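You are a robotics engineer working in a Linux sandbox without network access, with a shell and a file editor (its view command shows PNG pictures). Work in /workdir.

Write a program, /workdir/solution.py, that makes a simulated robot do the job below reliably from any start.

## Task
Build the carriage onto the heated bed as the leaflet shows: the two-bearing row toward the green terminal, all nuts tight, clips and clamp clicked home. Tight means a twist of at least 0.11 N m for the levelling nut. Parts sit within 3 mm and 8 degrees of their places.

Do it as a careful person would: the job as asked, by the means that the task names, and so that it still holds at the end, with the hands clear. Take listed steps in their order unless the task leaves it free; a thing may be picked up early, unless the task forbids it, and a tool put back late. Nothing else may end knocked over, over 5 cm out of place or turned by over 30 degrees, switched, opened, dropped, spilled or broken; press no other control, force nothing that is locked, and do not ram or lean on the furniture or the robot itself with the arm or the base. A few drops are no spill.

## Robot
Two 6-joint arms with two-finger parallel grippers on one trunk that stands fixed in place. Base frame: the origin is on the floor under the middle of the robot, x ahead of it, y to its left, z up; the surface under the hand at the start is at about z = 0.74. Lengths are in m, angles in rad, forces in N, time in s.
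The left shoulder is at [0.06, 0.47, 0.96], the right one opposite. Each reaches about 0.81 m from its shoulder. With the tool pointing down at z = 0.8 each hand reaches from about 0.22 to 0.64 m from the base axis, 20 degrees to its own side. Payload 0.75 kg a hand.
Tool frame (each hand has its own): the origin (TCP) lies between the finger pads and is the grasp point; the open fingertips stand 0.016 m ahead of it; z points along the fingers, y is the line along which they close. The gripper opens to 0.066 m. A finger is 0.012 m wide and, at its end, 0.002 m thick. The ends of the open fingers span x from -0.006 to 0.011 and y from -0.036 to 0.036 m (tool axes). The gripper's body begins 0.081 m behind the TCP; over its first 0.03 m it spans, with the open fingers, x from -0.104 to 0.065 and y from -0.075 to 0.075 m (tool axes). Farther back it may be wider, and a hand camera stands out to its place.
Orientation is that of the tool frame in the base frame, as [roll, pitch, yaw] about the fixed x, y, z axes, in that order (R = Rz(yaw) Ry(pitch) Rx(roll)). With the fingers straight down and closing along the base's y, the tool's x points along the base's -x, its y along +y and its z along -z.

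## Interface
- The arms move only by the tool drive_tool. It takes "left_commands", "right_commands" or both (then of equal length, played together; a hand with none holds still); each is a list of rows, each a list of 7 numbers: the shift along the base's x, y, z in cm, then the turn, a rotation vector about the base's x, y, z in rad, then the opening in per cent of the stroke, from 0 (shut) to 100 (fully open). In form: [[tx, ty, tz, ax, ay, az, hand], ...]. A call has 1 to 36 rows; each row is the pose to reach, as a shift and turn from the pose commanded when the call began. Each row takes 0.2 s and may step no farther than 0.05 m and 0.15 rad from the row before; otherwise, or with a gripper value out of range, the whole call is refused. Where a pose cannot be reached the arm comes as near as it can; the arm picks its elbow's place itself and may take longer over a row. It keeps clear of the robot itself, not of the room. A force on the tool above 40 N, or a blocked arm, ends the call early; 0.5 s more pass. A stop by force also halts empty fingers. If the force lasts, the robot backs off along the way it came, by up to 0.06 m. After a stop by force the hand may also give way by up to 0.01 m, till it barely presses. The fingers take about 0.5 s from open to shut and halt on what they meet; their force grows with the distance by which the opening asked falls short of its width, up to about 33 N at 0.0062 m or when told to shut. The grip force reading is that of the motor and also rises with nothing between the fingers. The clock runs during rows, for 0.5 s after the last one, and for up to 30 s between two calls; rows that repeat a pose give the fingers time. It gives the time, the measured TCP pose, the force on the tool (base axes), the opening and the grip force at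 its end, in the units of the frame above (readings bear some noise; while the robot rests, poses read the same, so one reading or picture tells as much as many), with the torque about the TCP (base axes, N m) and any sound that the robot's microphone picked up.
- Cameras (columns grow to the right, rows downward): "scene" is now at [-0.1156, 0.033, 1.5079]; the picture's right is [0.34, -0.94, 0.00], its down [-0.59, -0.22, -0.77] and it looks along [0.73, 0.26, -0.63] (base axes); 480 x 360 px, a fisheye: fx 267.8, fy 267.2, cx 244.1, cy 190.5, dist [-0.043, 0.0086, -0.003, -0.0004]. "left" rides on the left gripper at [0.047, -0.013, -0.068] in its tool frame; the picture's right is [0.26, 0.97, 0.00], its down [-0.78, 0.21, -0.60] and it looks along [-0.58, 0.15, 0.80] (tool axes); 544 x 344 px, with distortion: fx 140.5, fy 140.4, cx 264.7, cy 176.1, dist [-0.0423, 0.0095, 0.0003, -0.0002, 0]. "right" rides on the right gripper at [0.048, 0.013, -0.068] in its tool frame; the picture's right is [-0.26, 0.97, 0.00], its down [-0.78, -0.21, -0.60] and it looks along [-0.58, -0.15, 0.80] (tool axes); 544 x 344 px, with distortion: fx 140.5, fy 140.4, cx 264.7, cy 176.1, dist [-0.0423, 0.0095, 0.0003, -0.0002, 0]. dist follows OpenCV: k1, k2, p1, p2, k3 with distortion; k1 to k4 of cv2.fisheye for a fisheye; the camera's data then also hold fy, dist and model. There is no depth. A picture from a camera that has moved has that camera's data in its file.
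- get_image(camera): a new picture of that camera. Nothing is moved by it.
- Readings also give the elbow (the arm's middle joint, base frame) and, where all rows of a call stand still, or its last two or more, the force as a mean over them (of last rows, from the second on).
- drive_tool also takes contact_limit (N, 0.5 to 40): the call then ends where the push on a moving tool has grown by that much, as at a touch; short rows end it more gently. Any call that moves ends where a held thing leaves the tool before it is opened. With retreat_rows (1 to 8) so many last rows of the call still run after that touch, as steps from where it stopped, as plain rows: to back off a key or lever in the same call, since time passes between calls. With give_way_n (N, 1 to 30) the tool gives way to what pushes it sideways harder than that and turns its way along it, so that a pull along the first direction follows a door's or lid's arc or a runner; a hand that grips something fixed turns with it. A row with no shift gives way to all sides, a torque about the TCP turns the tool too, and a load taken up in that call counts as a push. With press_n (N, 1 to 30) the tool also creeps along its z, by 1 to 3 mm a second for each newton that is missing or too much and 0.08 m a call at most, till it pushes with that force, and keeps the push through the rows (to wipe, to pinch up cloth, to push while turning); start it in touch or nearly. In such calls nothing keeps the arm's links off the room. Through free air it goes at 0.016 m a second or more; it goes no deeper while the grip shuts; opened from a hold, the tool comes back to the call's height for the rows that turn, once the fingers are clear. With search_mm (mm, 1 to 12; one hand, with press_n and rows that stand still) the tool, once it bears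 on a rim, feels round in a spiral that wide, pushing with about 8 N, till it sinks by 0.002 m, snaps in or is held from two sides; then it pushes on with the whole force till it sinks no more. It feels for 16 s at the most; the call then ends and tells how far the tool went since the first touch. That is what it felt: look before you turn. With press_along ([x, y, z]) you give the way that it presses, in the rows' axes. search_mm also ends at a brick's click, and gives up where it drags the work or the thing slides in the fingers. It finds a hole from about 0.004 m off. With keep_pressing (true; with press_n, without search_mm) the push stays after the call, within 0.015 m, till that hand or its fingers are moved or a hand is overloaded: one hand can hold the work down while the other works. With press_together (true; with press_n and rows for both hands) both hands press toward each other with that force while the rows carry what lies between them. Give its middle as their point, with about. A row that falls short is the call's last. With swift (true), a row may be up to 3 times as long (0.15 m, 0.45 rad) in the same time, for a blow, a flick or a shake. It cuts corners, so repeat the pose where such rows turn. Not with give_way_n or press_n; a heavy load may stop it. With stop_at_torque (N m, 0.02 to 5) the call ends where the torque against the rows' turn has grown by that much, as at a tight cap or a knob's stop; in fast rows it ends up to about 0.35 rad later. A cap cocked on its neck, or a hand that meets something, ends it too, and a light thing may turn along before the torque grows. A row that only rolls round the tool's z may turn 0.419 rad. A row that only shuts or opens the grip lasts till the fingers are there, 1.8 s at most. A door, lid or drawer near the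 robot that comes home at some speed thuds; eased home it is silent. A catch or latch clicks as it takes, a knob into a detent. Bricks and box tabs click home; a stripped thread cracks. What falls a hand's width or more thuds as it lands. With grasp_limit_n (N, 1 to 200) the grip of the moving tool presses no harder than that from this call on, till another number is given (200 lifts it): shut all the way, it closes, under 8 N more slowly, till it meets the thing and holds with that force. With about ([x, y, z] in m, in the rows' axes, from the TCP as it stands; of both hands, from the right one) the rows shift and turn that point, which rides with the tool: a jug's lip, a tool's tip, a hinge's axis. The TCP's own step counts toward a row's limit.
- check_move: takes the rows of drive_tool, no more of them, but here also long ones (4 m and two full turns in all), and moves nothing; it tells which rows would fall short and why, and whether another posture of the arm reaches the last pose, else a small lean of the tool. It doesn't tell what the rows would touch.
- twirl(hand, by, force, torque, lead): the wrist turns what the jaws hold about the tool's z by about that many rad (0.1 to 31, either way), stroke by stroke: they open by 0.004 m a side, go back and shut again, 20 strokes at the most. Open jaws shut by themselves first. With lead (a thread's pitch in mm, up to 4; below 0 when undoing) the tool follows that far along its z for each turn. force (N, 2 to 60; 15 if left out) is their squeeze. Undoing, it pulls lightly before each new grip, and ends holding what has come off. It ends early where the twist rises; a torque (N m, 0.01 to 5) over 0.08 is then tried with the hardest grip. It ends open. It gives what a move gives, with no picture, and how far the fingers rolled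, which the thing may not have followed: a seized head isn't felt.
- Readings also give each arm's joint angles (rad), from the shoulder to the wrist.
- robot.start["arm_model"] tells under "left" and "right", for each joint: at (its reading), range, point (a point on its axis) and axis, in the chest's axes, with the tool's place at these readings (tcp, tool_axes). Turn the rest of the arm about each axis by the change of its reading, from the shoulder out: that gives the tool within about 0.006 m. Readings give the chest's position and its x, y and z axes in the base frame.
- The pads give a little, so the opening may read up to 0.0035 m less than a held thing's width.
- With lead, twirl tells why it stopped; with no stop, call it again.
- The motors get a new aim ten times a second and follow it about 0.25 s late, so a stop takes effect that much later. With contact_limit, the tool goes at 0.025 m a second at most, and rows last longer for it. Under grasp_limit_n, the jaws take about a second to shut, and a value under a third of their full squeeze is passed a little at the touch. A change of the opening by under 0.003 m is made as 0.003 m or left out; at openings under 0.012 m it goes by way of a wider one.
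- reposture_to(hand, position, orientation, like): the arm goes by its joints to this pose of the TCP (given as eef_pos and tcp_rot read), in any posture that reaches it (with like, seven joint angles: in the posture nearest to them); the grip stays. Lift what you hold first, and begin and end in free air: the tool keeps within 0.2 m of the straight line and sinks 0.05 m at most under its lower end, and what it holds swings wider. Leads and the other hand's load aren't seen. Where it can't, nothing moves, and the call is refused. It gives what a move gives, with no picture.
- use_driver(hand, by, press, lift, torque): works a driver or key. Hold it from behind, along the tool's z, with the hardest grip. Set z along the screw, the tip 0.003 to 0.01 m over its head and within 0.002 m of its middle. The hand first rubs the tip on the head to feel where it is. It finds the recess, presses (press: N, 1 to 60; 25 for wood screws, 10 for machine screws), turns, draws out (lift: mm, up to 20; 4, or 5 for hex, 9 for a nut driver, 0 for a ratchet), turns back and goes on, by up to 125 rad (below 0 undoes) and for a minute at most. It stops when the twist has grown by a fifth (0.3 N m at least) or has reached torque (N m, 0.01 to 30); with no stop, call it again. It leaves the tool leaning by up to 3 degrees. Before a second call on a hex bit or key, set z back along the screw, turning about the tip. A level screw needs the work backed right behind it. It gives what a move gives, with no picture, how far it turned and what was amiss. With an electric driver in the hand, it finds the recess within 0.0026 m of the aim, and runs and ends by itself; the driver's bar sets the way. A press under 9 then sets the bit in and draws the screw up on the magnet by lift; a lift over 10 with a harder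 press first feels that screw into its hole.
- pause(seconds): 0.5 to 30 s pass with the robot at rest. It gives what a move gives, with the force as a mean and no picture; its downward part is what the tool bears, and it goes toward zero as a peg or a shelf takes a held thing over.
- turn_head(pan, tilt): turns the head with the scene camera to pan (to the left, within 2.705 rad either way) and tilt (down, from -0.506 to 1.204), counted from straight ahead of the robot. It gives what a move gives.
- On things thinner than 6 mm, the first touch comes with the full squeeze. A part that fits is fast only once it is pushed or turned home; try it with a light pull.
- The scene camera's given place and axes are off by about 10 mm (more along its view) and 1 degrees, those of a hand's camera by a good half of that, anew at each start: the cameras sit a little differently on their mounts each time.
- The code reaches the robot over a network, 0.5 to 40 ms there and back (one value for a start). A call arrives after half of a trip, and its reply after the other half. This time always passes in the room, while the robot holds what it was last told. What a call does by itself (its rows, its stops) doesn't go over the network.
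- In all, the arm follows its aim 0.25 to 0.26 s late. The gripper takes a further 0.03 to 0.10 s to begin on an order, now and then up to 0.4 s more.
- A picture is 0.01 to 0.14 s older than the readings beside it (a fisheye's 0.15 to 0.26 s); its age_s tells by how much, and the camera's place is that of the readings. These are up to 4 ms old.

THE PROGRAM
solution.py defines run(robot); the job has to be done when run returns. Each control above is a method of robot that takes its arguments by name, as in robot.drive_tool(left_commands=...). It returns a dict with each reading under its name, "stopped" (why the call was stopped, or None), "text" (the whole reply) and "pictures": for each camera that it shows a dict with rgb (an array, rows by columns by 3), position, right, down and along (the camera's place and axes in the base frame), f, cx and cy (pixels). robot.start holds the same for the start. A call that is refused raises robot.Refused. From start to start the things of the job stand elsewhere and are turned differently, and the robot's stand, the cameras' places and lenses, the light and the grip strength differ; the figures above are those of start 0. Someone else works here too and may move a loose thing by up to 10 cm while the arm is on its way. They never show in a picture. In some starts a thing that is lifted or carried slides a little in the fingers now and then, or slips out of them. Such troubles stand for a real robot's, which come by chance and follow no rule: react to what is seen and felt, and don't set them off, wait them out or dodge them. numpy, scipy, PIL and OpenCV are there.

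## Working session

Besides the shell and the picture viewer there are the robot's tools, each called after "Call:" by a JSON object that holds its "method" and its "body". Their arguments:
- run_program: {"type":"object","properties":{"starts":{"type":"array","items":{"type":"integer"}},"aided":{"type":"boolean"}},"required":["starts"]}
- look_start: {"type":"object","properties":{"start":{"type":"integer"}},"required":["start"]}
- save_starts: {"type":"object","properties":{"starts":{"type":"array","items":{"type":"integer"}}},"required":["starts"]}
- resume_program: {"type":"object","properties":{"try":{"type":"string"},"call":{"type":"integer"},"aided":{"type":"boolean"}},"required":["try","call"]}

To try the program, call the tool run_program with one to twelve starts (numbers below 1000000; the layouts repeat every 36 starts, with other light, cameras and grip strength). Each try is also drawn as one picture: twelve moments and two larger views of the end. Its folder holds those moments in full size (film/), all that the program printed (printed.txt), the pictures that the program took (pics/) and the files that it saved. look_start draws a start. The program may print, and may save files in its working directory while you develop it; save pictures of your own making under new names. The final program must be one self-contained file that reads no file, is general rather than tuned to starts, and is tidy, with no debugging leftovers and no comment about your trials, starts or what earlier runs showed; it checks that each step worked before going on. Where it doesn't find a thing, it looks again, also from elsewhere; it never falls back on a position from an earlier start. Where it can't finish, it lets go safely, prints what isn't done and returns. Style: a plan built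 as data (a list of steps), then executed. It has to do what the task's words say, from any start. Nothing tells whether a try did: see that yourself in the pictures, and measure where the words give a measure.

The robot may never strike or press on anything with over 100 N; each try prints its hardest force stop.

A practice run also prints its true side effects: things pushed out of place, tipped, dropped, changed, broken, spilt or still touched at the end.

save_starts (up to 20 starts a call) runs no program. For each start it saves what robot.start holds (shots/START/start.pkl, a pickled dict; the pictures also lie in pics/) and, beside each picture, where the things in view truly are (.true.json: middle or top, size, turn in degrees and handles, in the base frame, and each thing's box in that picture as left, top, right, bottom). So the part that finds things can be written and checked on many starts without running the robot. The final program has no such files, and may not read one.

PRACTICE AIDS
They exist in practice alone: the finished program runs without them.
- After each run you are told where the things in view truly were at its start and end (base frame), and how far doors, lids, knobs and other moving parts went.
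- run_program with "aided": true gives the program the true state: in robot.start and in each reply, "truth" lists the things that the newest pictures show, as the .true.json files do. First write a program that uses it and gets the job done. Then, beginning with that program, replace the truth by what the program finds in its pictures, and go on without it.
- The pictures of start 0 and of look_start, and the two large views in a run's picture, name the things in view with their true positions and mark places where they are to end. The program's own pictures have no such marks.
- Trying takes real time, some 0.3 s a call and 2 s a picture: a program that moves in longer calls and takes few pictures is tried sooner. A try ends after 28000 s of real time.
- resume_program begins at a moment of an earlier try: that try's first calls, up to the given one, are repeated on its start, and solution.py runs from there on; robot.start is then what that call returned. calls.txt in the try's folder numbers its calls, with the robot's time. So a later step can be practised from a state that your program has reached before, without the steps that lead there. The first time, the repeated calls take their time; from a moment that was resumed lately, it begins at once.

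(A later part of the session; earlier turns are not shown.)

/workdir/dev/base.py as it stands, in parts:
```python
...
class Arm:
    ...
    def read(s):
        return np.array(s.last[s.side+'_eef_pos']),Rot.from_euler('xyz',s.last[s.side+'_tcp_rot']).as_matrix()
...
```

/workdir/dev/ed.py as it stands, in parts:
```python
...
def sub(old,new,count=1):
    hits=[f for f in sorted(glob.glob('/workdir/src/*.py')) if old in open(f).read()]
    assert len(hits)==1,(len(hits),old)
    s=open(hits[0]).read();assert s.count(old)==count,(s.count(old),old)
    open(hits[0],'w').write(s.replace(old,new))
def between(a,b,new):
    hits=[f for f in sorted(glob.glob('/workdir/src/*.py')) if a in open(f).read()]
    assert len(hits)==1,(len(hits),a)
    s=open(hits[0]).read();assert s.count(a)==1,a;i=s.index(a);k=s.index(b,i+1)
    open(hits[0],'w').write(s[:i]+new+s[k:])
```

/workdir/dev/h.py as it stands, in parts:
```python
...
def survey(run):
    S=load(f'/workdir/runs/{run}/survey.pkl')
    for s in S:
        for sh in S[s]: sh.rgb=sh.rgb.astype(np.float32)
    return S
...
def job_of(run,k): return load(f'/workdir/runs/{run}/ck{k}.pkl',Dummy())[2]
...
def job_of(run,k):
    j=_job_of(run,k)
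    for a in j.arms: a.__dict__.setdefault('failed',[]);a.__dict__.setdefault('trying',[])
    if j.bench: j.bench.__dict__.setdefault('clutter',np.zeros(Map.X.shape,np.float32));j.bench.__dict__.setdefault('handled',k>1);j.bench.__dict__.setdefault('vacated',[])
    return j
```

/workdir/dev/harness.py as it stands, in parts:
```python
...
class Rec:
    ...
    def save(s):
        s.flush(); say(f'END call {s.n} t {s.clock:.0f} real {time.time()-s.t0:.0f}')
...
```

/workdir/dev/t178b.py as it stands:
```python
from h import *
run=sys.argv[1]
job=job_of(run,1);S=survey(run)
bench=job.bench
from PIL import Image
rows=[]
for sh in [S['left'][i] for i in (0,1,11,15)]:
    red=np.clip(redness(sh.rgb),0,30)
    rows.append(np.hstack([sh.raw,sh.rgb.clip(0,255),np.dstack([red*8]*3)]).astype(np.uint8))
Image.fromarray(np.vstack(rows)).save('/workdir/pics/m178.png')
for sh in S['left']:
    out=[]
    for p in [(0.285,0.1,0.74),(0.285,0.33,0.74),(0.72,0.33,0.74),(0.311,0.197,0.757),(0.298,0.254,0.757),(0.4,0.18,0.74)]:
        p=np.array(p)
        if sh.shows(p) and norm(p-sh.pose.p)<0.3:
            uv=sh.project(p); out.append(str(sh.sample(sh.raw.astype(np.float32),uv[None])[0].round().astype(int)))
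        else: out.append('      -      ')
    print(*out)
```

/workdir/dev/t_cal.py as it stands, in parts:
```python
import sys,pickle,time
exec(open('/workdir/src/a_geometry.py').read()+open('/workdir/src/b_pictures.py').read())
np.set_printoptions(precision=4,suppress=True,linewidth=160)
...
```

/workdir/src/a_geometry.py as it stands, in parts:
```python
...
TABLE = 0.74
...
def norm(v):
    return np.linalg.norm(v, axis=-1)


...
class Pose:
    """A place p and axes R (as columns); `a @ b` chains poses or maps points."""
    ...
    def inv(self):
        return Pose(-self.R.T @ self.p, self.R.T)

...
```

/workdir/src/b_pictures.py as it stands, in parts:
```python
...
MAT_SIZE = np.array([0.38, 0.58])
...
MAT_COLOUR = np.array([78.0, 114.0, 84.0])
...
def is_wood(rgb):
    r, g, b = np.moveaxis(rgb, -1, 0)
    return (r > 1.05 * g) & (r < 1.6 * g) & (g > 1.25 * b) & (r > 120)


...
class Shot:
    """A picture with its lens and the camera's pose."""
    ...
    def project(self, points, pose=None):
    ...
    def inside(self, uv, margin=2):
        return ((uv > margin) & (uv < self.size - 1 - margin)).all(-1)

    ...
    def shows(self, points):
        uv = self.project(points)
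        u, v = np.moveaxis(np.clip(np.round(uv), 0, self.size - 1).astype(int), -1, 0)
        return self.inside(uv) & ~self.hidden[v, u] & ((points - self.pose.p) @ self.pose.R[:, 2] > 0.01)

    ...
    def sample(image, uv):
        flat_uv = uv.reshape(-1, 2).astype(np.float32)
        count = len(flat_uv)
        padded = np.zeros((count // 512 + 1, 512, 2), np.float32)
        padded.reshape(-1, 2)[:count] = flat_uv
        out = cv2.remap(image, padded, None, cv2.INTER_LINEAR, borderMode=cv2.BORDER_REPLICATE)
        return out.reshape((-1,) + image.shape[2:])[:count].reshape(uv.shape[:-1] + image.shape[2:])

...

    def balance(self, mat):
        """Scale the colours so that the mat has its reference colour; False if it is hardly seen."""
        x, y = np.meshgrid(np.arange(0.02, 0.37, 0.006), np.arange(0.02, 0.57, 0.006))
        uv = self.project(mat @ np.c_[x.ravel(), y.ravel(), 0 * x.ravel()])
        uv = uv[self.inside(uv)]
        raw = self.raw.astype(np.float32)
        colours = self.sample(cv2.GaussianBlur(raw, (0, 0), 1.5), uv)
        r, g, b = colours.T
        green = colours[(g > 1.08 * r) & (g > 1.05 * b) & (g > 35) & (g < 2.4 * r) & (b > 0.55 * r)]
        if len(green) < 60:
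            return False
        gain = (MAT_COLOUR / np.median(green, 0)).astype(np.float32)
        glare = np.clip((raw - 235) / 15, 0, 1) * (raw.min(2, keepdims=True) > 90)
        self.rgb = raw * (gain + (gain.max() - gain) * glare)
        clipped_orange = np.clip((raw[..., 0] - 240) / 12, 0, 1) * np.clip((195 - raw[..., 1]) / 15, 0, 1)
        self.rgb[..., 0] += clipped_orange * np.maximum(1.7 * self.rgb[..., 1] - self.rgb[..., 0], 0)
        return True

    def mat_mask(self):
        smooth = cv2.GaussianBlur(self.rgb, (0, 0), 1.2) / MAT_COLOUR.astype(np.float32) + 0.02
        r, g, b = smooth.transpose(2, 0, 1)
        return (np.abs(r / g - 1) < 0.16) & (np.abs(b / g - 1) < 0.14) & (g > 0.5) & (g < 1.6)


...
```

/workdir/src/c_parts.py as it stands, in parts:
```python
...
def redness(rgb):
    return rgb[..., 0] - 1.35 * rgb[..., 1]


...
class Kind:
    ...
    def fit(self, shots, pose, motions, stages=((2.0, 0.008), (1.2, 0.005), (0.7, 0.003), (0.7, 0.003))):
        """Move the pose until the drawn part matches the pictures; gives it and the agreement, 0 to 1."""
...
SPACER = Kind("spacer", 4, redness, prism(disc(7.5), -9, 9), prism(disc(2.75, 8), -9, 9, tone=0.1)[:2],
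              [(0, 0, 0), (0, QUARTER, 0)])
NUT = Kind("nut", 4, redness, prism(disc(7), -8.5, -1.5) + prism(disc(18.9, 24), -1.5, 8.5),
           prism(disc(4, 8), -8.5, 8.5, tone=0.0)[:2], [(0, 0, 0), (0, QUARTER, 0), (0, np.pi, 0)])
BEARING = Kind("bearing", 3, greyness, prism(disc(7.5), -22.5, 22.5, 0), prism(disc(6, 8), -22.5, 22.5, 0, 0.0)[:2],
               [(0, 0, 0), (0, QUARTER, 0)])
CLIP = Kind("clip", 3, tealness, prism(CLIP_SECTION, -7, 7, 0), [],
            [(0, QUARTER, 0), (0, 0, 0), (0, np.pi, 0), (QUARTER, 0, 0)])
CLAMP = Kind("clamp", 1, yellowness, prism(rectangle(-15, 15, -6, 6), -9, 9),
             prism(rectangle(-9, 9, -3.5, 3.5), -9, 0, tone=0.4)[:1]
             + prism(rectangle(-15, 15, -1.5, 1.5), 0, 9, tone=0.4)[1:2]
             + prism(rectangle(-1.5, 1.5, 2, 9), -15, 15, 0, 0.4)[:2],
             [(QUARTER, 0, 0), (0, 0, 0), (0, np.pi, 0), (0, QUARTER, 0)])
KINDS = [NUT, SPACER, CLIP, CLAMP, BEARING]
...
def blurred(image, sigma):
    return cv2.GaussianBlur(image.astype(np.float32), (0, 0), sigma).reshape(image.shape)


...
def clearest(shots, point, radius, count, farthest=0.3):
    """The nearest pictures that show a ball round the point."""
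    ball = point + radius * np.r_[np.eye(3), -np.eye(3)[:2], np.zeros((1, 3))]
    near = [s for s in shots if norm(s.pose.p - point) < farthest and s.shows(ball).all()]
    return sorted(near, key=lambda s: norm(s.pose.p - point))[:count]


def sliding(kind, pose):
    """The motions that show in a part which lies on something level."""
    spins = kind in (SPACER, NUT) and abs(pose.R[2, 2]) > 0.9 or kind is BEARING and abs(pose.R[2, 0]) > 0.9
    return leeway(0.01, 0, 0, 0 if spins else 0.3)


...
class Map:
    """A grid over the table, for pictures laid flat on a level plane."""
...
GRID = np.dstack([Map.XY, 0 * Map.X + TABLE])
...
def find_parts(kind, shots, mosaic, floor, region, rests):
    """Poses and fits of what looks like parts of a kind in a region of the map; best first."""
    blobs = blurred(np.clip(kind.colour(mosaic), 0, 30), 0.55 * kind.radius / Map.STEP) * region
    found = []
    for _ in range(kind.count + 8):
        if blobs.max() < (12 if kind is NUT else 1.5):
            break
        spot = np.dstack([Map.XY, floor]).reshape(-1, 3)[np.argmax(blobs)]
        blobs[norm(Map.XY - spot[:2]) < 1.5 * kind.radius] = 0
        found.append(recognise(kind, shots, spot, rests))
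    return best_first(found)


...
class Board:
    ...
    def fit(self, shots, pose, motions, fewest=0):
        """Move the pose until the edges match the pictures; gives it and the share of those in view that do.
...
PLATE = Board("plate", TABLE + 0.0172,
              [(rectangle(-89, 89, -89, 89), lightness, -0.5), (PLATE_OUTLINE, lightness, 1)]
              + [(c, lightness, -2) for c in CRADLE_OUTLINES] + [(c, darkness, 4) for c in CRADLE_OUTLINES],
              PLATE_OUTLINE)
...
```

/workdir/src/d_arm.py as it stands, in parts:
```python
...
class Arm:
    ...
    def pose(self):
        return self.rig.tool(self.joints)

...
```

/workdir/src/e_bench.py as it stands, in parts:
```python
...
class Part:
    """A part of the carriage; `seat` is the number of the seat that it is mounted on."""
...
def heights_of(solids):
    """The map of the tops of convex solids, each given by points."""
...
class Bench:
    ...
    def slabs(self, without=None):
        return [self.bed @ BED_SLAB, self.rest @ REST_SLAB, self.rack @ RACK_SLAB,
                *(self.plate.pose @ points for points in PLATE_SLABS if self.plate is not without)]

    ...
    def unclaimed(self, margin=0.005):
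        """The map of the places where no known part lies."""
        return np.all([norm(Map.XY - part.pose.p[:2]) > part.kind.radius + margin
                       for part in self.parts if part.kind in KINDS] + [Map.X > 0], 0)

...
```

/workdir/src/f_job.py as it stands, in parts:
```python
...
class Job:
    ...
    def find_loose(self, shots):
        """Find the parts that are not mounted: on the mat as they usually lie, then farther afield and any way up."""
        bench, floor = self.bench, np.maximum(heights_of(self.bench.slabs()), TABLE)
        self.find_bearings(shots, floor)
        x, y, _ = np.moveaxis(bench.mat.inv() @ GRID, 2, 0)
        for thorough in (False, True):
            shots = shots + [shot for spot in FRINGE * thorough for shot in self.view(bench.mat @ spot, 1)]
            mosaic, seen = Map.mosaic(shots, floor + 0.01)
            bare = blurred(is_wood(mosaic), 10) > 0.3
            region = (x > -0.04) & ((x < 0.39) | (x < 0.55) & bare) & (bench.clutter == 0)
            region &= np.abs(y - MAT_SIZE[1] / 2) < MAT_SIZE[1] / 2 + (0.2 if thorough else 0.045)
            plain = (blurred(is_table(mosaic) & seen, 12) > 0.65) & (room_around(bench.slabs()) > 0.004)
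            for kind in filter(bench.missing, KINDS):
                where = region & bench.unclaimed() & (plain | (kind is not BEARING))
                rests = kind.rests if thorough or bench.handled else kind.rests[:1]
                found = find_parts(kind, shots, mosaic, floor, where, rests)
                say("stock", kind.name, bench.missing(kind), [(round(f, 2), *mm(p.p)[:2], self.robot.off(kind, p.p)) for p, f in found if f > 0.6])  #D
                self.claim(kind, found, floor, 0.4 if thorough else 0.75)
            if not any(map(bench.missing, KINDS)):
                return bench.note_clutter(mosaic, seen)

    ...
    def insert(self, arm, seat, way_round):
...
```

View /workdir/pics/m178.png

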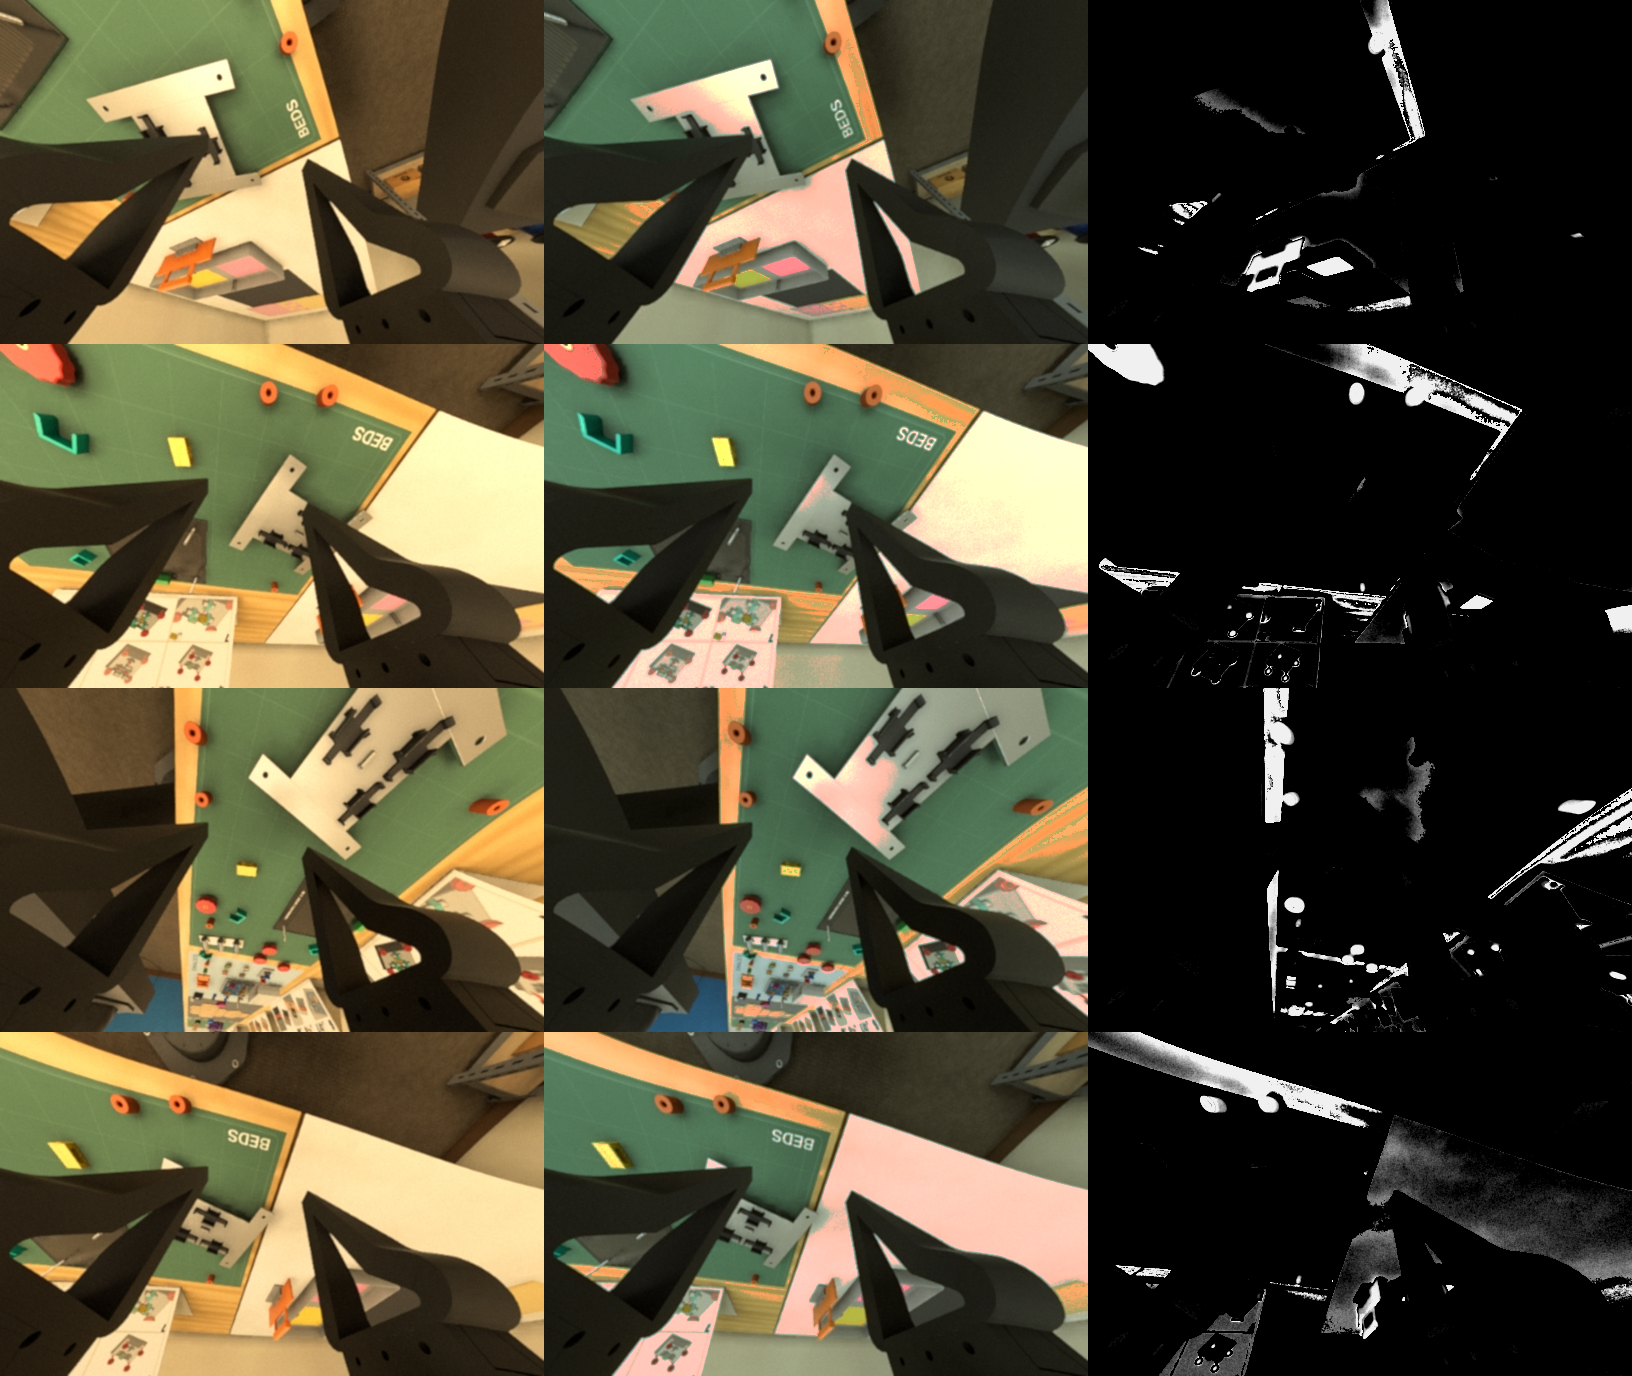

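```bash
cd /workdir; nproc; free -g | head -2; cat > dev/gains.py <<'EOF'
from h import *
import glob
from multiprocessing import Pool
def one(run):
    try:
        job=job_of(run,1);S=survey(run)
    except Exception as e: return run,None
    mat=job.bench.mat;out=[]
    for side in ('left','right'):
        g=[];wr=[]
        for sh in S[side]:
            x, y = np.meshgrid(np.arange(0.02, 0.37, 0.006), np.arange(0.02, 0.57, 0.006))
            uv = sh.project(mat @ np.c_[x.ravel(), y.ravel(), 0 * x.ravel()]);uv=uv[sh.inside(uv)]
            raw=sh.raw.astype(np.float32)
            c=sh.sample(cv2.GaussianBlur(raw,(0,0),1.5),uv);r,gg,b=c.T
            green=c[(gg>1.08*r)&(gg>1.05*b)&(gg>35)&(gg<2.4*r)&(b>0.55*r)]
            if len(green)<60: continue
            g.append(MAT_COLOUR/np.median(green,0))
            sh.balance(mat)
            pts=mat@np.array([[xx,yy,0] for xx in (-0.012,0.395,0.41) for yy in np.arange(0.0,0.58,0.005)])
            pts=pts[sh.shows(pts)&(norm(pts-sh.pose.p)<0.3)]
            if len(pts): wr.append(redness(sh.sample(sh.rgb,sh.project(pts)))>10)
        g=np.median(g,0);out.append((round(g[0]/g[1],2),round(g[2]/g[1],2),round(g[1],2),round(np.concatenate(wr).mean(),2)))
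    return run,out
runs=sorted({f.split('/')[-2].split('start')[1]:f.split('/')[-2] for f in sorted(glob.glob('/workdir/runs/*/survey.pkl'))}.values())
cv2.setNumThreads(1)
with Pool(4) as p: res=p.map(one,runs)
rows=sorted([(o[i],run,'LR'[i]) for run,o in res if o for i in (0,1)])
print(len(rows),[r for r,o in res if not o])
for r in rows[:25]+rows[-6:]: print(*map(float,r[0]),r[1],r[2])
print('wood red');
for r in sorted(rows,key=lambda r:-r[0][3])[:12]: print(*map(float,r[0]),r[1],r[2])
EOF
cd dev && time OMP_NUM_THREADS=1 OPENBLAS_NUM_THREADS=1 python3 gains.py
```

```text
2
               total        used        free      shared  buff/cache   available
Mem:               3           0           3           0           0           3
178 []
0.8 1.04 1.01 0.23 044_start13 L
0.8 1.22 0.9 0.66 070_start178 L
0.84 1.08 1.11 0.14 053_start125 L
0.85 1.04 0.89 0.05 050_start85 L
0.85 1.08 1.17 0.0 054_start152 R
0.85 1.08 1.28 0.0 045_start21 L
0.86 0.98 1.12 0.06 046_start15 L
0.86 1.01 0.92 0.06 049_start35 R
0.86 1.01 1.19 0.0 053_start126 L
0.86 1.03 0.71 0.03 054_start133 L
0.86 1.03 0.84 0.0 054_start151 L
0.86 1.05 0.83 0.03 054_start151 R
0.86 1.05 1.0 0.02 046_start9 L
0.86 1.05 1.11 0.02 054_start149 R
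0.87 0.99 1.17 0.0 058_start158 L
0.87 1.01 1.13 0.01 053_start126 R
0.87 1.04 1.25 0.02 046_start24 L
0.88 0.97 1.07 0.09 050_start84 R
0.88 0.98 1.13 0.01 058_start161 L
0.88 0.99 1.11 0.0 053_start127 L
0.88 1.0 0.9 0.02 050_start80 R
0.88 1.0 1.04 0.03 050_start95 R
0.88 1.0 1.05 0.0 050_start95 L
0.88 1.0 1.1 0.0 058_start164 L
0.88 1.02 1.13 0.0 049_start29 L
0.98 0.92 0.93 0.0 049_start34 R
0.98 0.94 0.99 0.0 050_start74 R
0.99 0.94 1.21 0.0 046_start22 R
1.0 0.97 1.04 0.03 046_start23 R
1.02 0.94 1.05 0.02 049_start42 R
1.05 0.87 1.08 0.0 058_start158 R
wood red
0.8 1.22 0.9 0.66 070_start178 L
0.8 1.04 1.01 0.23 044_start13 L
0.84 1.08 1.11 0.14 053_start125 L
0.88 0.97 1.07 0.09 050_start84 R
0.91 1.0 1.08 0.08 045_start12 R
0.9 0.99 1.04 0.07 058_start156 R
0.86 0.98 1.12 0.06 046_start15 L
0.86 1.01 0.92 0.06 049_start35 R
0.89 0.99 1.16 0.06 058_start161 R
0.9 0.99 0.97 0.06 045_start17 R
0.85 1.04 0.89 0.05 050_start85 L
0.89 0.97 1.1 0.05 045_start16 R
real	0m29.214s
user	0m48.609s
sys	0m6.495s
```

```bash
cd /workdir; cat dev/ed.py; python3 - <<'EOF'
import sys;sys.path.insert(0,'dev')
s=open('src/b_pictures.py').read()
old=s[s.index("        glare = np.clip((raw - 235)"):s.index("        return True\n\n    def mat_mask")]
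new='''        glare = np.clip((raw - 235) / 15, 0, 1) * (raw.min(2, keepdims=True) > 90)
        self.rgb = raw * (gain + (gain.max() - gain) * glare)
        red, green = self.rgb[..., 0], self.rgb[..., 1]
        red[:] = np.minimum(red, np.maximum(raw[..., 0] * gain[0], 1.27 * green))
        palest = min(195, 212 * gain[0] / gain[1])
        clipped_orange = np.clip((raw[..., 0] - 240) / 12, 0, 1) * np.clip((palest - raw[..., 1]) / 15, 0, 1)
        red += clipped_orange * np.maximum(1.7 * green - red, 0)
'''
open('src/b_pictures.py','w').write(s.replace(old,new))
EOF
cat > dev/cmp.py <<'EOF'
from h import *
import glob
from multiprocessing import Pool
new_balance=Shot.balance
src=open('/workdir/src_bak8/b_pictures.py').read()
import textwrap
exec(textwrap.dedent(src[src.index("    def balance"):src.index("    def mat_mask")]).replace('def balance','def old_balance'))
def one(run):
    job=job_of(run,1);S=survey(run);shots=sum(S.values(),[]);bench=job.bench
    parts=[p for p in bench.parts if p.kind in (SPACER,NUT,CLAMP)]
    if run=='070_start178':
        parts=[p for p in parts if p.kind is not SPACER]+[Part(SPACER,Pose((x,y,0.749))) for x,y in [(0.311,0.197),(0.298,0.254),(0.638,0.296),(0.344,-0.057)]]
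    out=[]
    for bal in (old_balance,new_balance):
        for sh in shots: bal(sh,bench.mat)
        row=[]
        for p in parts:
            near=clearest(shots,p.pose.p,0.7*p.kind.radius,4)
            q,f=p.kind.fit(near,p.pose,sliding(p.kind,p.pose)) if near else (p.pose,0)
            row.append((f,q.p))
        out.append(row)
    return run,[(p.kind.name,a[0],b[0],norm(a[1]-b[1])*1000) for p,a,b in zip(parts,*out)]
runs=sorted({f.split('/')[-2].split('start')[1]:f.split('/')[-2] for f in sorted(glob.glob('/workdir/runs/*/survey.pkl'))}.values())
cv2.setNumThreads(1)
with Pool(2) as p: res=p.map(one,runs,1)
rows=[(b-a,run,n,a,b,d) for run,o in res for n,a,b,d in o]
print(len(rows))
rows.sort()
for r in rows[:10]+rows[-14:]: print(r[1],r[2],np.round(r[3:],2))
print('moved'); 
for r in sorted(rows,key=lambda r:-r[5])[:8]: print(r[1],r[2],np.round(r[3:],2))
EOF
cd dev && time OMP_NUM_THREADS=1 OPENBLAS_NUM_THREADS=1 python3 cmp.py; python3 t178b.py 070_start178 >/dev/null
```

```text
import glob
def sub(old,new,count=1):
    hits=[f for f in sorted(glob.glob('/workdir/src/*.py')) if old in open(f).read()]
    assert len(hits)==1,(len(hits),old)
    s=open(hits[0]).read();assert s.count(old)==count,(s.count(old),old)
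    open(hits[0],'w').write(s.replace(old,new))
def between(a,b,new):
    hits=[f for f in sorted(glob.glob('/workdir/src/*.py')) if a in open(f).read()]
    assert len(hits)==1,(len(hits),a)
    s=open(hits[0]).read();assert s.count(a)==1,a;i=s.index(a);k=s.index(b,i+1)
    open(hits[0],'w').write(s[:i]+new+s[k:])
801
070_start178 spacer [0.63 0.61 0.14]
054_start151 nut [0.98 0.97 0.16]
045_start19 nut [0.98 0.98 0.04]
045_start2 nut [0.98 0.98 0.04]
054_start151 spacer [0.95 0.94 0.12]
054_start151 nut [0.98 0.98 0.19]
053_start136 nut [0.99 0.99 0.04]
053_start138 nut [0.98 0.98 0.04]
054_start133 spacer [0.94 0.94 0.06]
068_start171 nut [0.99 0.98 0.05]
050_start72 nut [0.98 0.98 0.02]
070_start178 clamp [0.94 0.94 0.46]
053_start125 clamp [0.95 0.95 0.03]
049_start51 nut [0.99 0.99 0.09]
050_start85 nut [0.99 0.99 0.15]
058_start164 spacer [0.94 0.95 0.1 ]
054_start151 nut [0.99 1.   0.56]
049_start35 nut [0.99 0.99 0.28]
044_start13 spacer [0.94 0.95 0.07]
054_start151 spacer [0.93 0.94 0.27]
054_start151 spacer [0.94 0.95 0.4 ]
050_start85 spacer [0.89 0.94 0.7 ]
070_start178 spacer [0.38 0.54 2.56]
070_start178 spacer [0.66 0.9  1.37]
moved
070_start178 spacer [0.38 0.54 2.56]
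070_start178 spacer [0.66 0.9  1.37]
050_start85 spacer [0.89 0.94 0.7 ]
054_start151 nut [0.99 1.   0.56]
070_start178 clamp [0.94 0.94 0.46]
054_start151 spacer [0.94 0.95 0.4 ]
049_start35 nut [0.99 0.99 0.28]
054_start151 spacer [0.93 0.94 0.27]
real	1m8.900s
user	2m9.813s
sys	0m4.777s
```

View /workdir/pics/m178.png

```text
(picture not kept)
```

```bash
cd /workdir; cat > dev/t178c.py <<'EOF'
from h import *
run=sys.argv[1]
job=job_of(run,1);S=survey(run);shots=sum(S.values(),[])
bench=job.bench
for sh in shots: sh.balance(bench.mat)
floor=np.maximum(heights_of(bench.slabs()),TABLE)
mosaic,seen=Map.mosaic(shots,floor+0.01)
x, y, _ = np.moveaxis(bench.mat.inv() @ GRID, 2, 0)
bare = blurred(is_wood(mosaic), 10) > 0.3
for thorough in (0,1):
    region = (x > -0.04) & ((x < 0.39) | (x < 0.55) & bare) & (bench.clutter == 0)
    region &= np.abs(y - MAT_SIZE[1] / 2) < MAT_SIZE[1] / 2 + (0.2 if thorough else 0.045)
    bench.parts=[p for p in bench.parts if p.kind is not SPACER]
    found=find_parts(SPACER,shots,mosaic,floor,region&bench.unclaimed(),SPACER.rests[:1])
    print([(round(float(f),2),np.round(p.p[:2]*1000).tolist()) for p,f in found])
from PIL import Image
rows=[]
for sh in [S['left'][i] for i in (0,1,11,15)]:
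    red=np.clip(redness(sh.rgb),0,30)
    rows.append(np.hstack([sh.raw,sh.rgb.clip(0,255),np.dstack([red*8]*3)]).astype(np.uint8))
Image.fromarray(np.vstack(rows)).save('/workdir/pics/m178b.png')
EOF
cd dev; python3 t178c.py 070_start178
```

```text
[(0.95, [343.0, -48.0]), (0.93, [305.0, 204.0]), (0.92, [290.0, 261.0]), (0.89, [621.0, 305.0]), (0.63, [596.0, -197.0]), (0.59, [588.0, -212.0]), (0.54, [517.0, -112.0]), (0.5, [576.0, -203.0]), (0.47, [518.0, -104.0]), (0.47, [514.0, -174.0]), (0.41, [512.0, -186.0]), (0.39, [594.0, -202.0])]
[(0.95, [343.0, -48.0]), (0.93, [305.0, 204.0]), (0.92, [290.0, 261.0]), (0.89, [621.0, 305.0]), (0.72, [560.0, -333.0]), (0.63, [596.0, -197.0]), (0.5, [610.0, 524.0]), (0.47, [605.0, 512.0]), (0.45, [608.0, 518.0]), (0.41, [512.0, -186.0]), (0.39, [594.0, -202.0]), (0.0, [616.0, 498.0])]
```

View /workdir/pics/m178b.png

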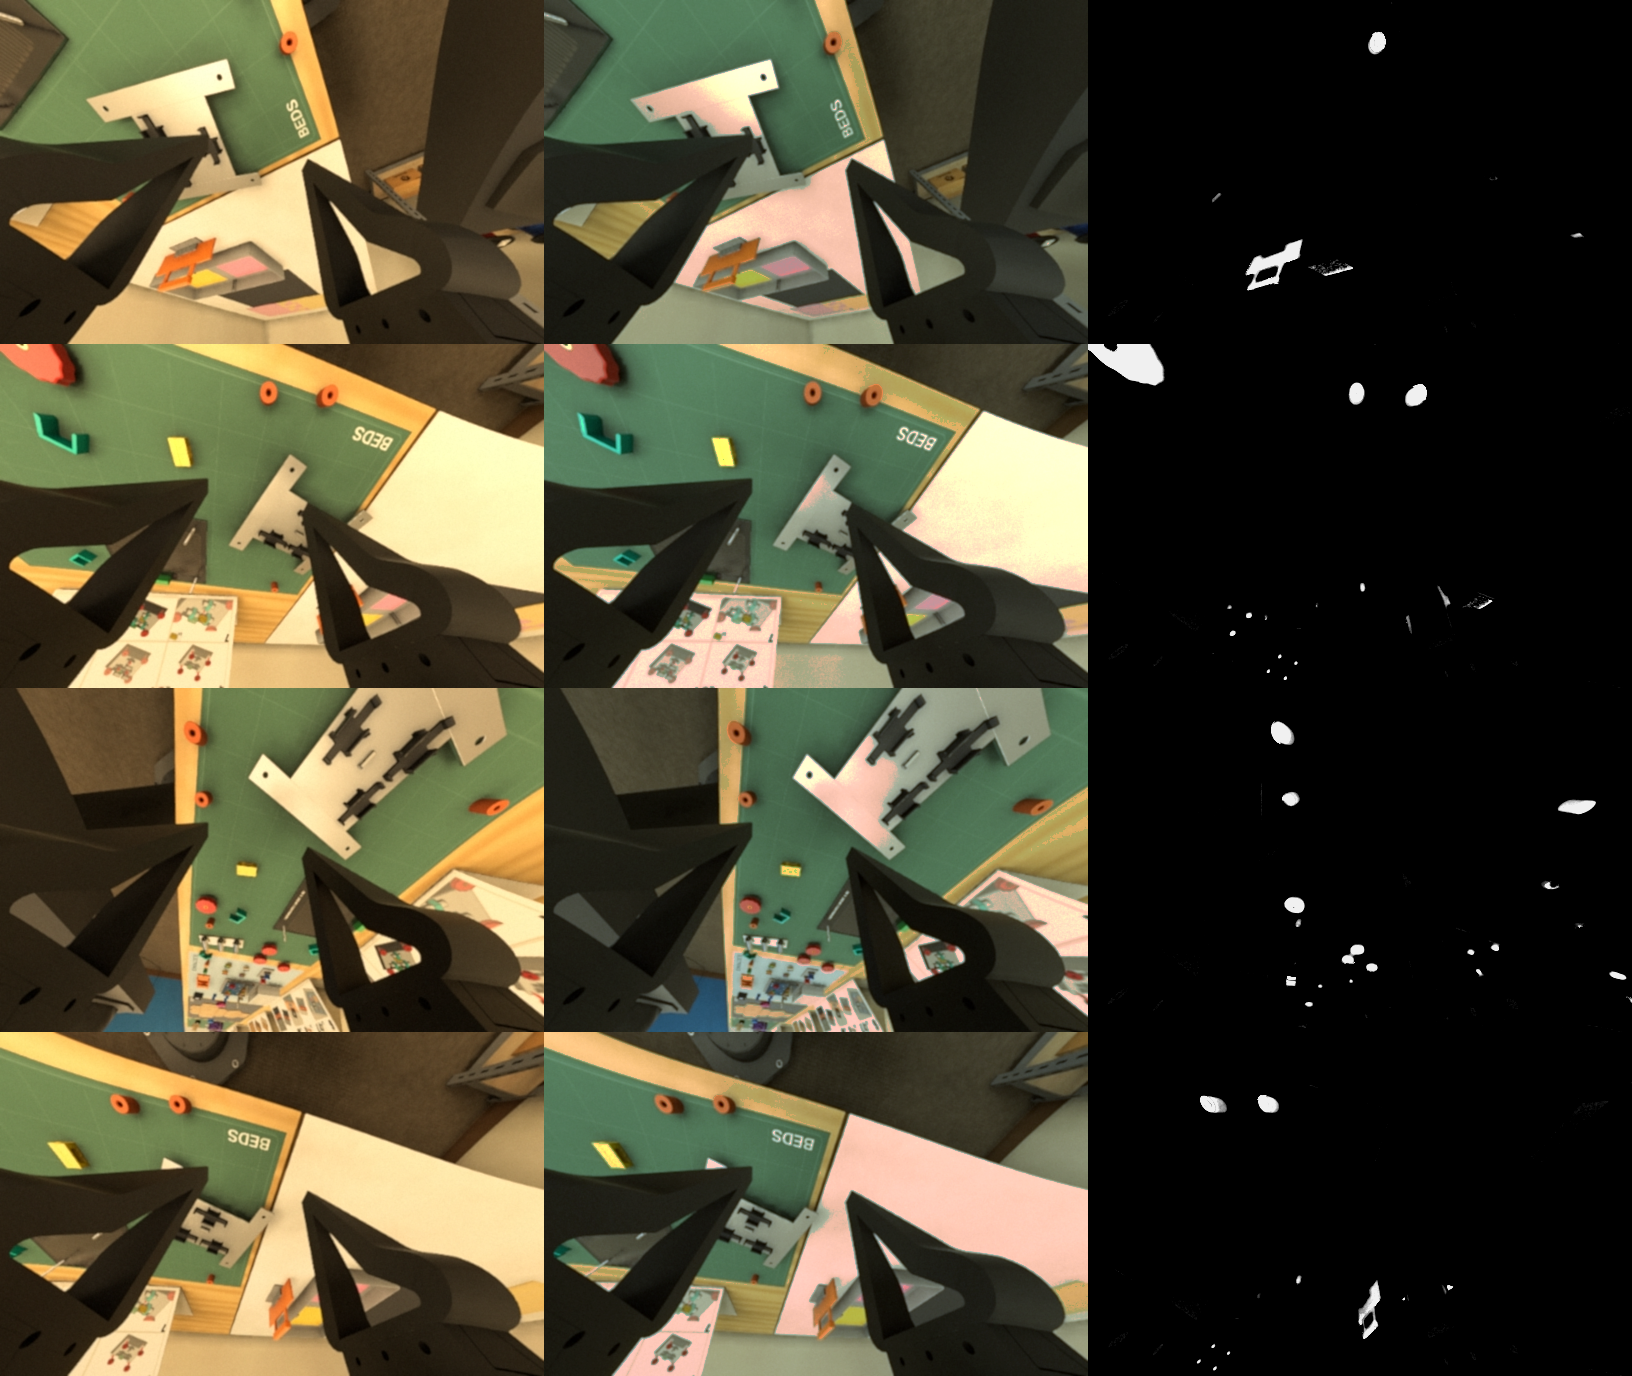

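```bash
cd /workdir; python3 - <<'EOF'
import sys;sys.path.insert(0,'dev')
from ed import *
between("        glare = np.clip((raw - 235)","        return True\n\n    def mat_mask",'''        glare = np.clip((raw - 235) / 15, 0, 1) * (raw.min(2, keepdims=True) > 90)
        self.rgb = raw * (gain + (gain.max() - gain) * glare)
        # Where red is clipped, green tells orange things from wood.
        red, green = self.rgb[..., 0], self.rgb[..., 1]
        red[:] = np.minimum(red, np.maximum(raw[..., 0] * gain[0], 1.27 * green))
        clipped = np.clip((raw[..., 0] - 240) / 12, 0, 1) * np.clip((205 - raw[..., 1]) / 15, 0, 1)
        orange = np.clip((min(195, 212 * gain[0] / gain[1]) - raw[..., 1]) / 15, 0, 1)
        red += clipped * np.maximum((1.2 + 0.5 * orange) * green - red, 0)
''')
sub("blobs = blurred(np.clip(kind.colour(mosaic), 0, 30), 0.55 * kind.radius / Map.STEP) * region","blobs = blurred(np.clip(kind.colour(mosaic), 0, 30) * region, 0.55 * kind.radius / Map.STEP) * region")
EOF
cat > dev/cmp2.py <<'EOF'
from h import *
import glob,textwrap
from multiprocessing import Pool
new_balance=Shot.balance
src=open('/workdir/src_bak8/b_pictures.py').read()
exec(textwrap.dedent(src[src.index("    def balance"):src.index("    def mat_mask")]).replace('def balance','def old_balance'))
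def one(run):
    job=job_of(run,1);S=survey(run);shots=sum(S.values(),[]);bench=job.bench
    parts=[p for p in bench.parts if p.kind in (SPACER,NUT,CLAMP,CLIP)]
    if run=='070_start178':
        parts=[p for p in parts if p.kind is not SPACER]+[Part(SPACER,Pose((x,y,0.749))) for x,y in [(0.343,-0.048),(0.305,0.204),(0.290,0.261),(0.621,0.305)]]
    others=[p for p in bench.parts if p.kind in (PLATE,BEARING)]
    floor=np.maximum(heights_of(bench.slabs()),TABLE)
    x, y, _ = np.moveaxis(bench.mat.inv() @ GRID, 2, 0)
    out=[]
    for new,bal in enumerate((old_balance,new_balance)):
        for sh in shots: bal(sh,bench.mat)
        mosaic,seen=Map.mosaic(shots,floor+0.01)
        bare = blurred(is_wood(mosaic), 10) > 0.3
        region = (x > -0.04) & ((x < 0.39) | (x < 0.55) & bare)
        region &= np.abs(y - MAT_SIZE[1] / 2) < MAT_SIZE[1] / 2 + 0.045
        bench.parts=list(others);row=[]
        for kind in KINDS[:4]:
            where=region&bench.unclaimed()
            blobs = blurred(np.clip(kind.colour(mosaic), 0, 30)*(where if new else 1), 0.55 * kind.radius / Map.STEP) * where
            spots=[]
            for _ in range(kind.count+8):
                if blobs.max() < (12 if kind is NUT else 1.5): break
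                spot=Map.XY.reshape(-1,2)[np.argmax(blobs)];spots.append((spot,blobs.max()))
                blobs[norm(Map.XY - spot[:2]) < 1.5 * kind.radius] = 0
            for p in parts:
                if p.kind is kind:
                    d=[norm(s-p.pose.p[:2]) for s,_ in spots]+[1]
                    i=int(np.argmin(d));near=clearest(shots,p.pose.p,0.7*p.kind.radius,4)
                    f=p.kind.fit(near,p.pose,sliding(p.kind,p.pose),((0.7,0.003),))[1] if near else 0
                    row.append((kind.name,i if d[i]<0.016 else 99,round(d[i]*1000),len(spots),round(float(f),2)));bench.parts.append(p)
        out.append(row)
    return run,list(zip(*out))
runs=sorted({f.split('/')[-2].split('start')[1]:f.split('/')[-2] for f in sorted(glob.glob('/workdir/runs/*/survey.pkl'))}.values())
cv2.setNumThreads(1)
with Pool(2) as p: res=p.map(one,runs,1)
rows=[(run,a,b) for run,o in res for a,b in o]
print(len(rows),'missed old',sum(a[1]==99 for _,a,b in rows),'new',sum(b[1]==99 for _,a,b in rows))
print('rank>=7 old',sum(a[1]>=7 for _,a,b in rows),'new',sum(b[1]>=7 for _,a,b in rows))
print('spots',np.mean([a[3] for _,a,b in rows]),np.mean([b[3] for _,a,b in rows]))
for r in rows:
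    if r[2][1]>=7 or r[1][1]==99 or r[2][2]>r[1][2]+2 or r[2][4]<r[1][4]-0.015: print(*r)
EOF
cd dev && time OMP_NUM_THREADS=1 OPENBLAS_NUM_THREADS=1 python3 cmp2.py; python3 t178c.py 070_start178
```

```text
1067 missed old 8 new 9
rank>=7 old 10 new 9
spots 8.28772258669166 7.354264292408622
033_start4 ('nut', 1, 2, 4, 0.99) ('nut', 3, 8, 4, 0.99)
044_start3 ('nut', 1, 3, 4, 1.0) ('nut', 3, 6, 4, 1.0)
045_start12 ('nut', 3, 14, 4, 0.99) ('nut', 99, 89, 3, 0.99)
045_start14 ('nut', 3, 13, 4, 0.99) ('nut', 99, 91, 3, 0.99)
045_start2 ('clip', 99, 193, 7, 0.0) ('clip', 99, 193, 7, 0.0)
049_start40 ('nut', 0, 3, 4, 1.0) ('nut', 3, 9, 4, 1.0)
050_start74 ('clip', 99, 191, 7, 0.0) ('clip', 99, 191, 7, 0.0)
050_start75 ('nut', 0, 2, 4, 1.0) ('nut', 3, 7, 4, 1.0)
050_start84 ('nut', 99, 16, 4, 0.99) ('nut', 99, 90, 3, 0.99)
053_start122 ('nut', 3, 13, 4, 1.0) ('nut', 99, 91, 3, 1.0)
054_start146 ('clip', 99, 192, 7, 0.0) ('clip', 99, 192, 7, 0.0)
054_start147 ('nut', 0, 2, 4, 1.0) ('nut', 3, 7, 4, 1.0)
054_start148 ('nut', 0, 2, 4, 0.99) ('nut', 3, 9, 4, 0.99)
058_start156 ('nut', 3, 16, 4, 0.0) ('nut', 99, 88, 3, 0.0)
058_start158 ('nut', 99, 160, 3, 0.0) ('nut', 99, 160, 3, 0.0)
070_start178 ('spacer', 99, 120, 12, 0.95) ('spacer', 2, 1, 10, 0.95)
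070_start178 ('spacer', 99, 22, 12, 0.66) ('spacer', 1, 1, 10, 0.94)
070_start178 ('spacer', 99, 91, 12, 0.88) ('spacer', 3, 4, 10, 0.88)
[(0.95, [343.0, -48.0]), (0.94, [305.0, 204.0]), (0.92, [290.0, 261.0]), (0.89, [621.0, 305.0]), (0.46, [715.0, 216.0]), (0.4, [295.0, 203.0]), (0.39, [279.0, 268.0]), (0.32, [289.0, 254.0]), (0.19, [343.0, -38.0]), (0.0, [350.0, -64.0])]
[(0.95, [343.0, -48.0]), (0.94, [305.0, 204.0]), (0.92, [290.0, 261.0]), (0.89, [621.0, 305.0]), (0.72, [560.0, -333.0]), (0.51, [606.0, 524.0]), (0.51, [608.0, 526.0]), (0.47, [605.0, 513.0]), (0.45, [608.0, 520.0]), (0.39, [424.0, -336.0]), (0.0, [616.0, 498.0]), (0.0, [618.0, 548.0])]
real	1m35.684s
user	3m5.821s
sys	0m2.238s
```

```bash
cd /workdir; python3 - <<'EOF'
import sys;sys.path.insert(0,'dev')
from ed import *
sub("blobs = blurred(np.clip(kind.colour(mosaic), 0, 30) * region, 0.55 * kind.radius / Map.STEP) * region","blobs = blurred(np.clip(kind.colour(mosaic), 0, 30), 0.55 * kind.radius / Map.STEP) * region")
sub("                found = find_parts(kind, shots, mosaic, floor, where, rests)\n","                found = find_parts(kind, shots, mosaic * bench.unclaimed(0.001)[..., None], floor, where, rests)\n")
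EOF
cd dev; sed -i 's/\*(where if new else 1)/*(bench.unclaimed(0.001) if new else 1)/' cmp2.py; time OMP_NUM_THREADS=1 OPENBLAS_NUM_THREADS=1 python3 cmp2.py; grep -n "find_parts" ../src/*
```

```text
1067 missed old 8 new 5
rank>=7 old 10 new 5
spots 8.28772258669166 8.212746016869728
045_start2 ('clip', 99, 193, 7, 0.0) ('clip', 99, 193, 7, 0.0)
050_start74 ('clip', 99, 191, 7, 0.0) ('clip', 99, 191, 7, 0.0)
050_start84 ('nut', 99, 16, 4, 0.99) ('nut', 99, 16, 4, 0.99)
054_start146 ('clip', 99, 192, 7, 0.0) ('clip', 99, 192, 7, 0.0)
058_start158 ('nut', 99, 160, 3, 0.0) ('nut', 99, 160, 3, 0.0)
070_start178 ('spacer', 99, 120, 12, 0.95) ('spacer', 2, 1, 12, 0.95)
070_start178 ('spacer', 99, 22, 12, 0.66) ('spacer', 1, 1, 12, 0.94)
070_start178 ('spacer', 99, 91, 12, 0.88) ('spacer', 3, 4, 12, 0.88)
../src/c_parts.py:235:def find_parts(kind, shots, mosaic, floor, region, rests):
../src/f_job.py:183:                found = find_parts(kind, shots, mosaic * bench.unclaimed(0.001)[..., None], floor, where, rests)
real	1m41.617s
user	3m16.936s
sys	0m2.143s
```

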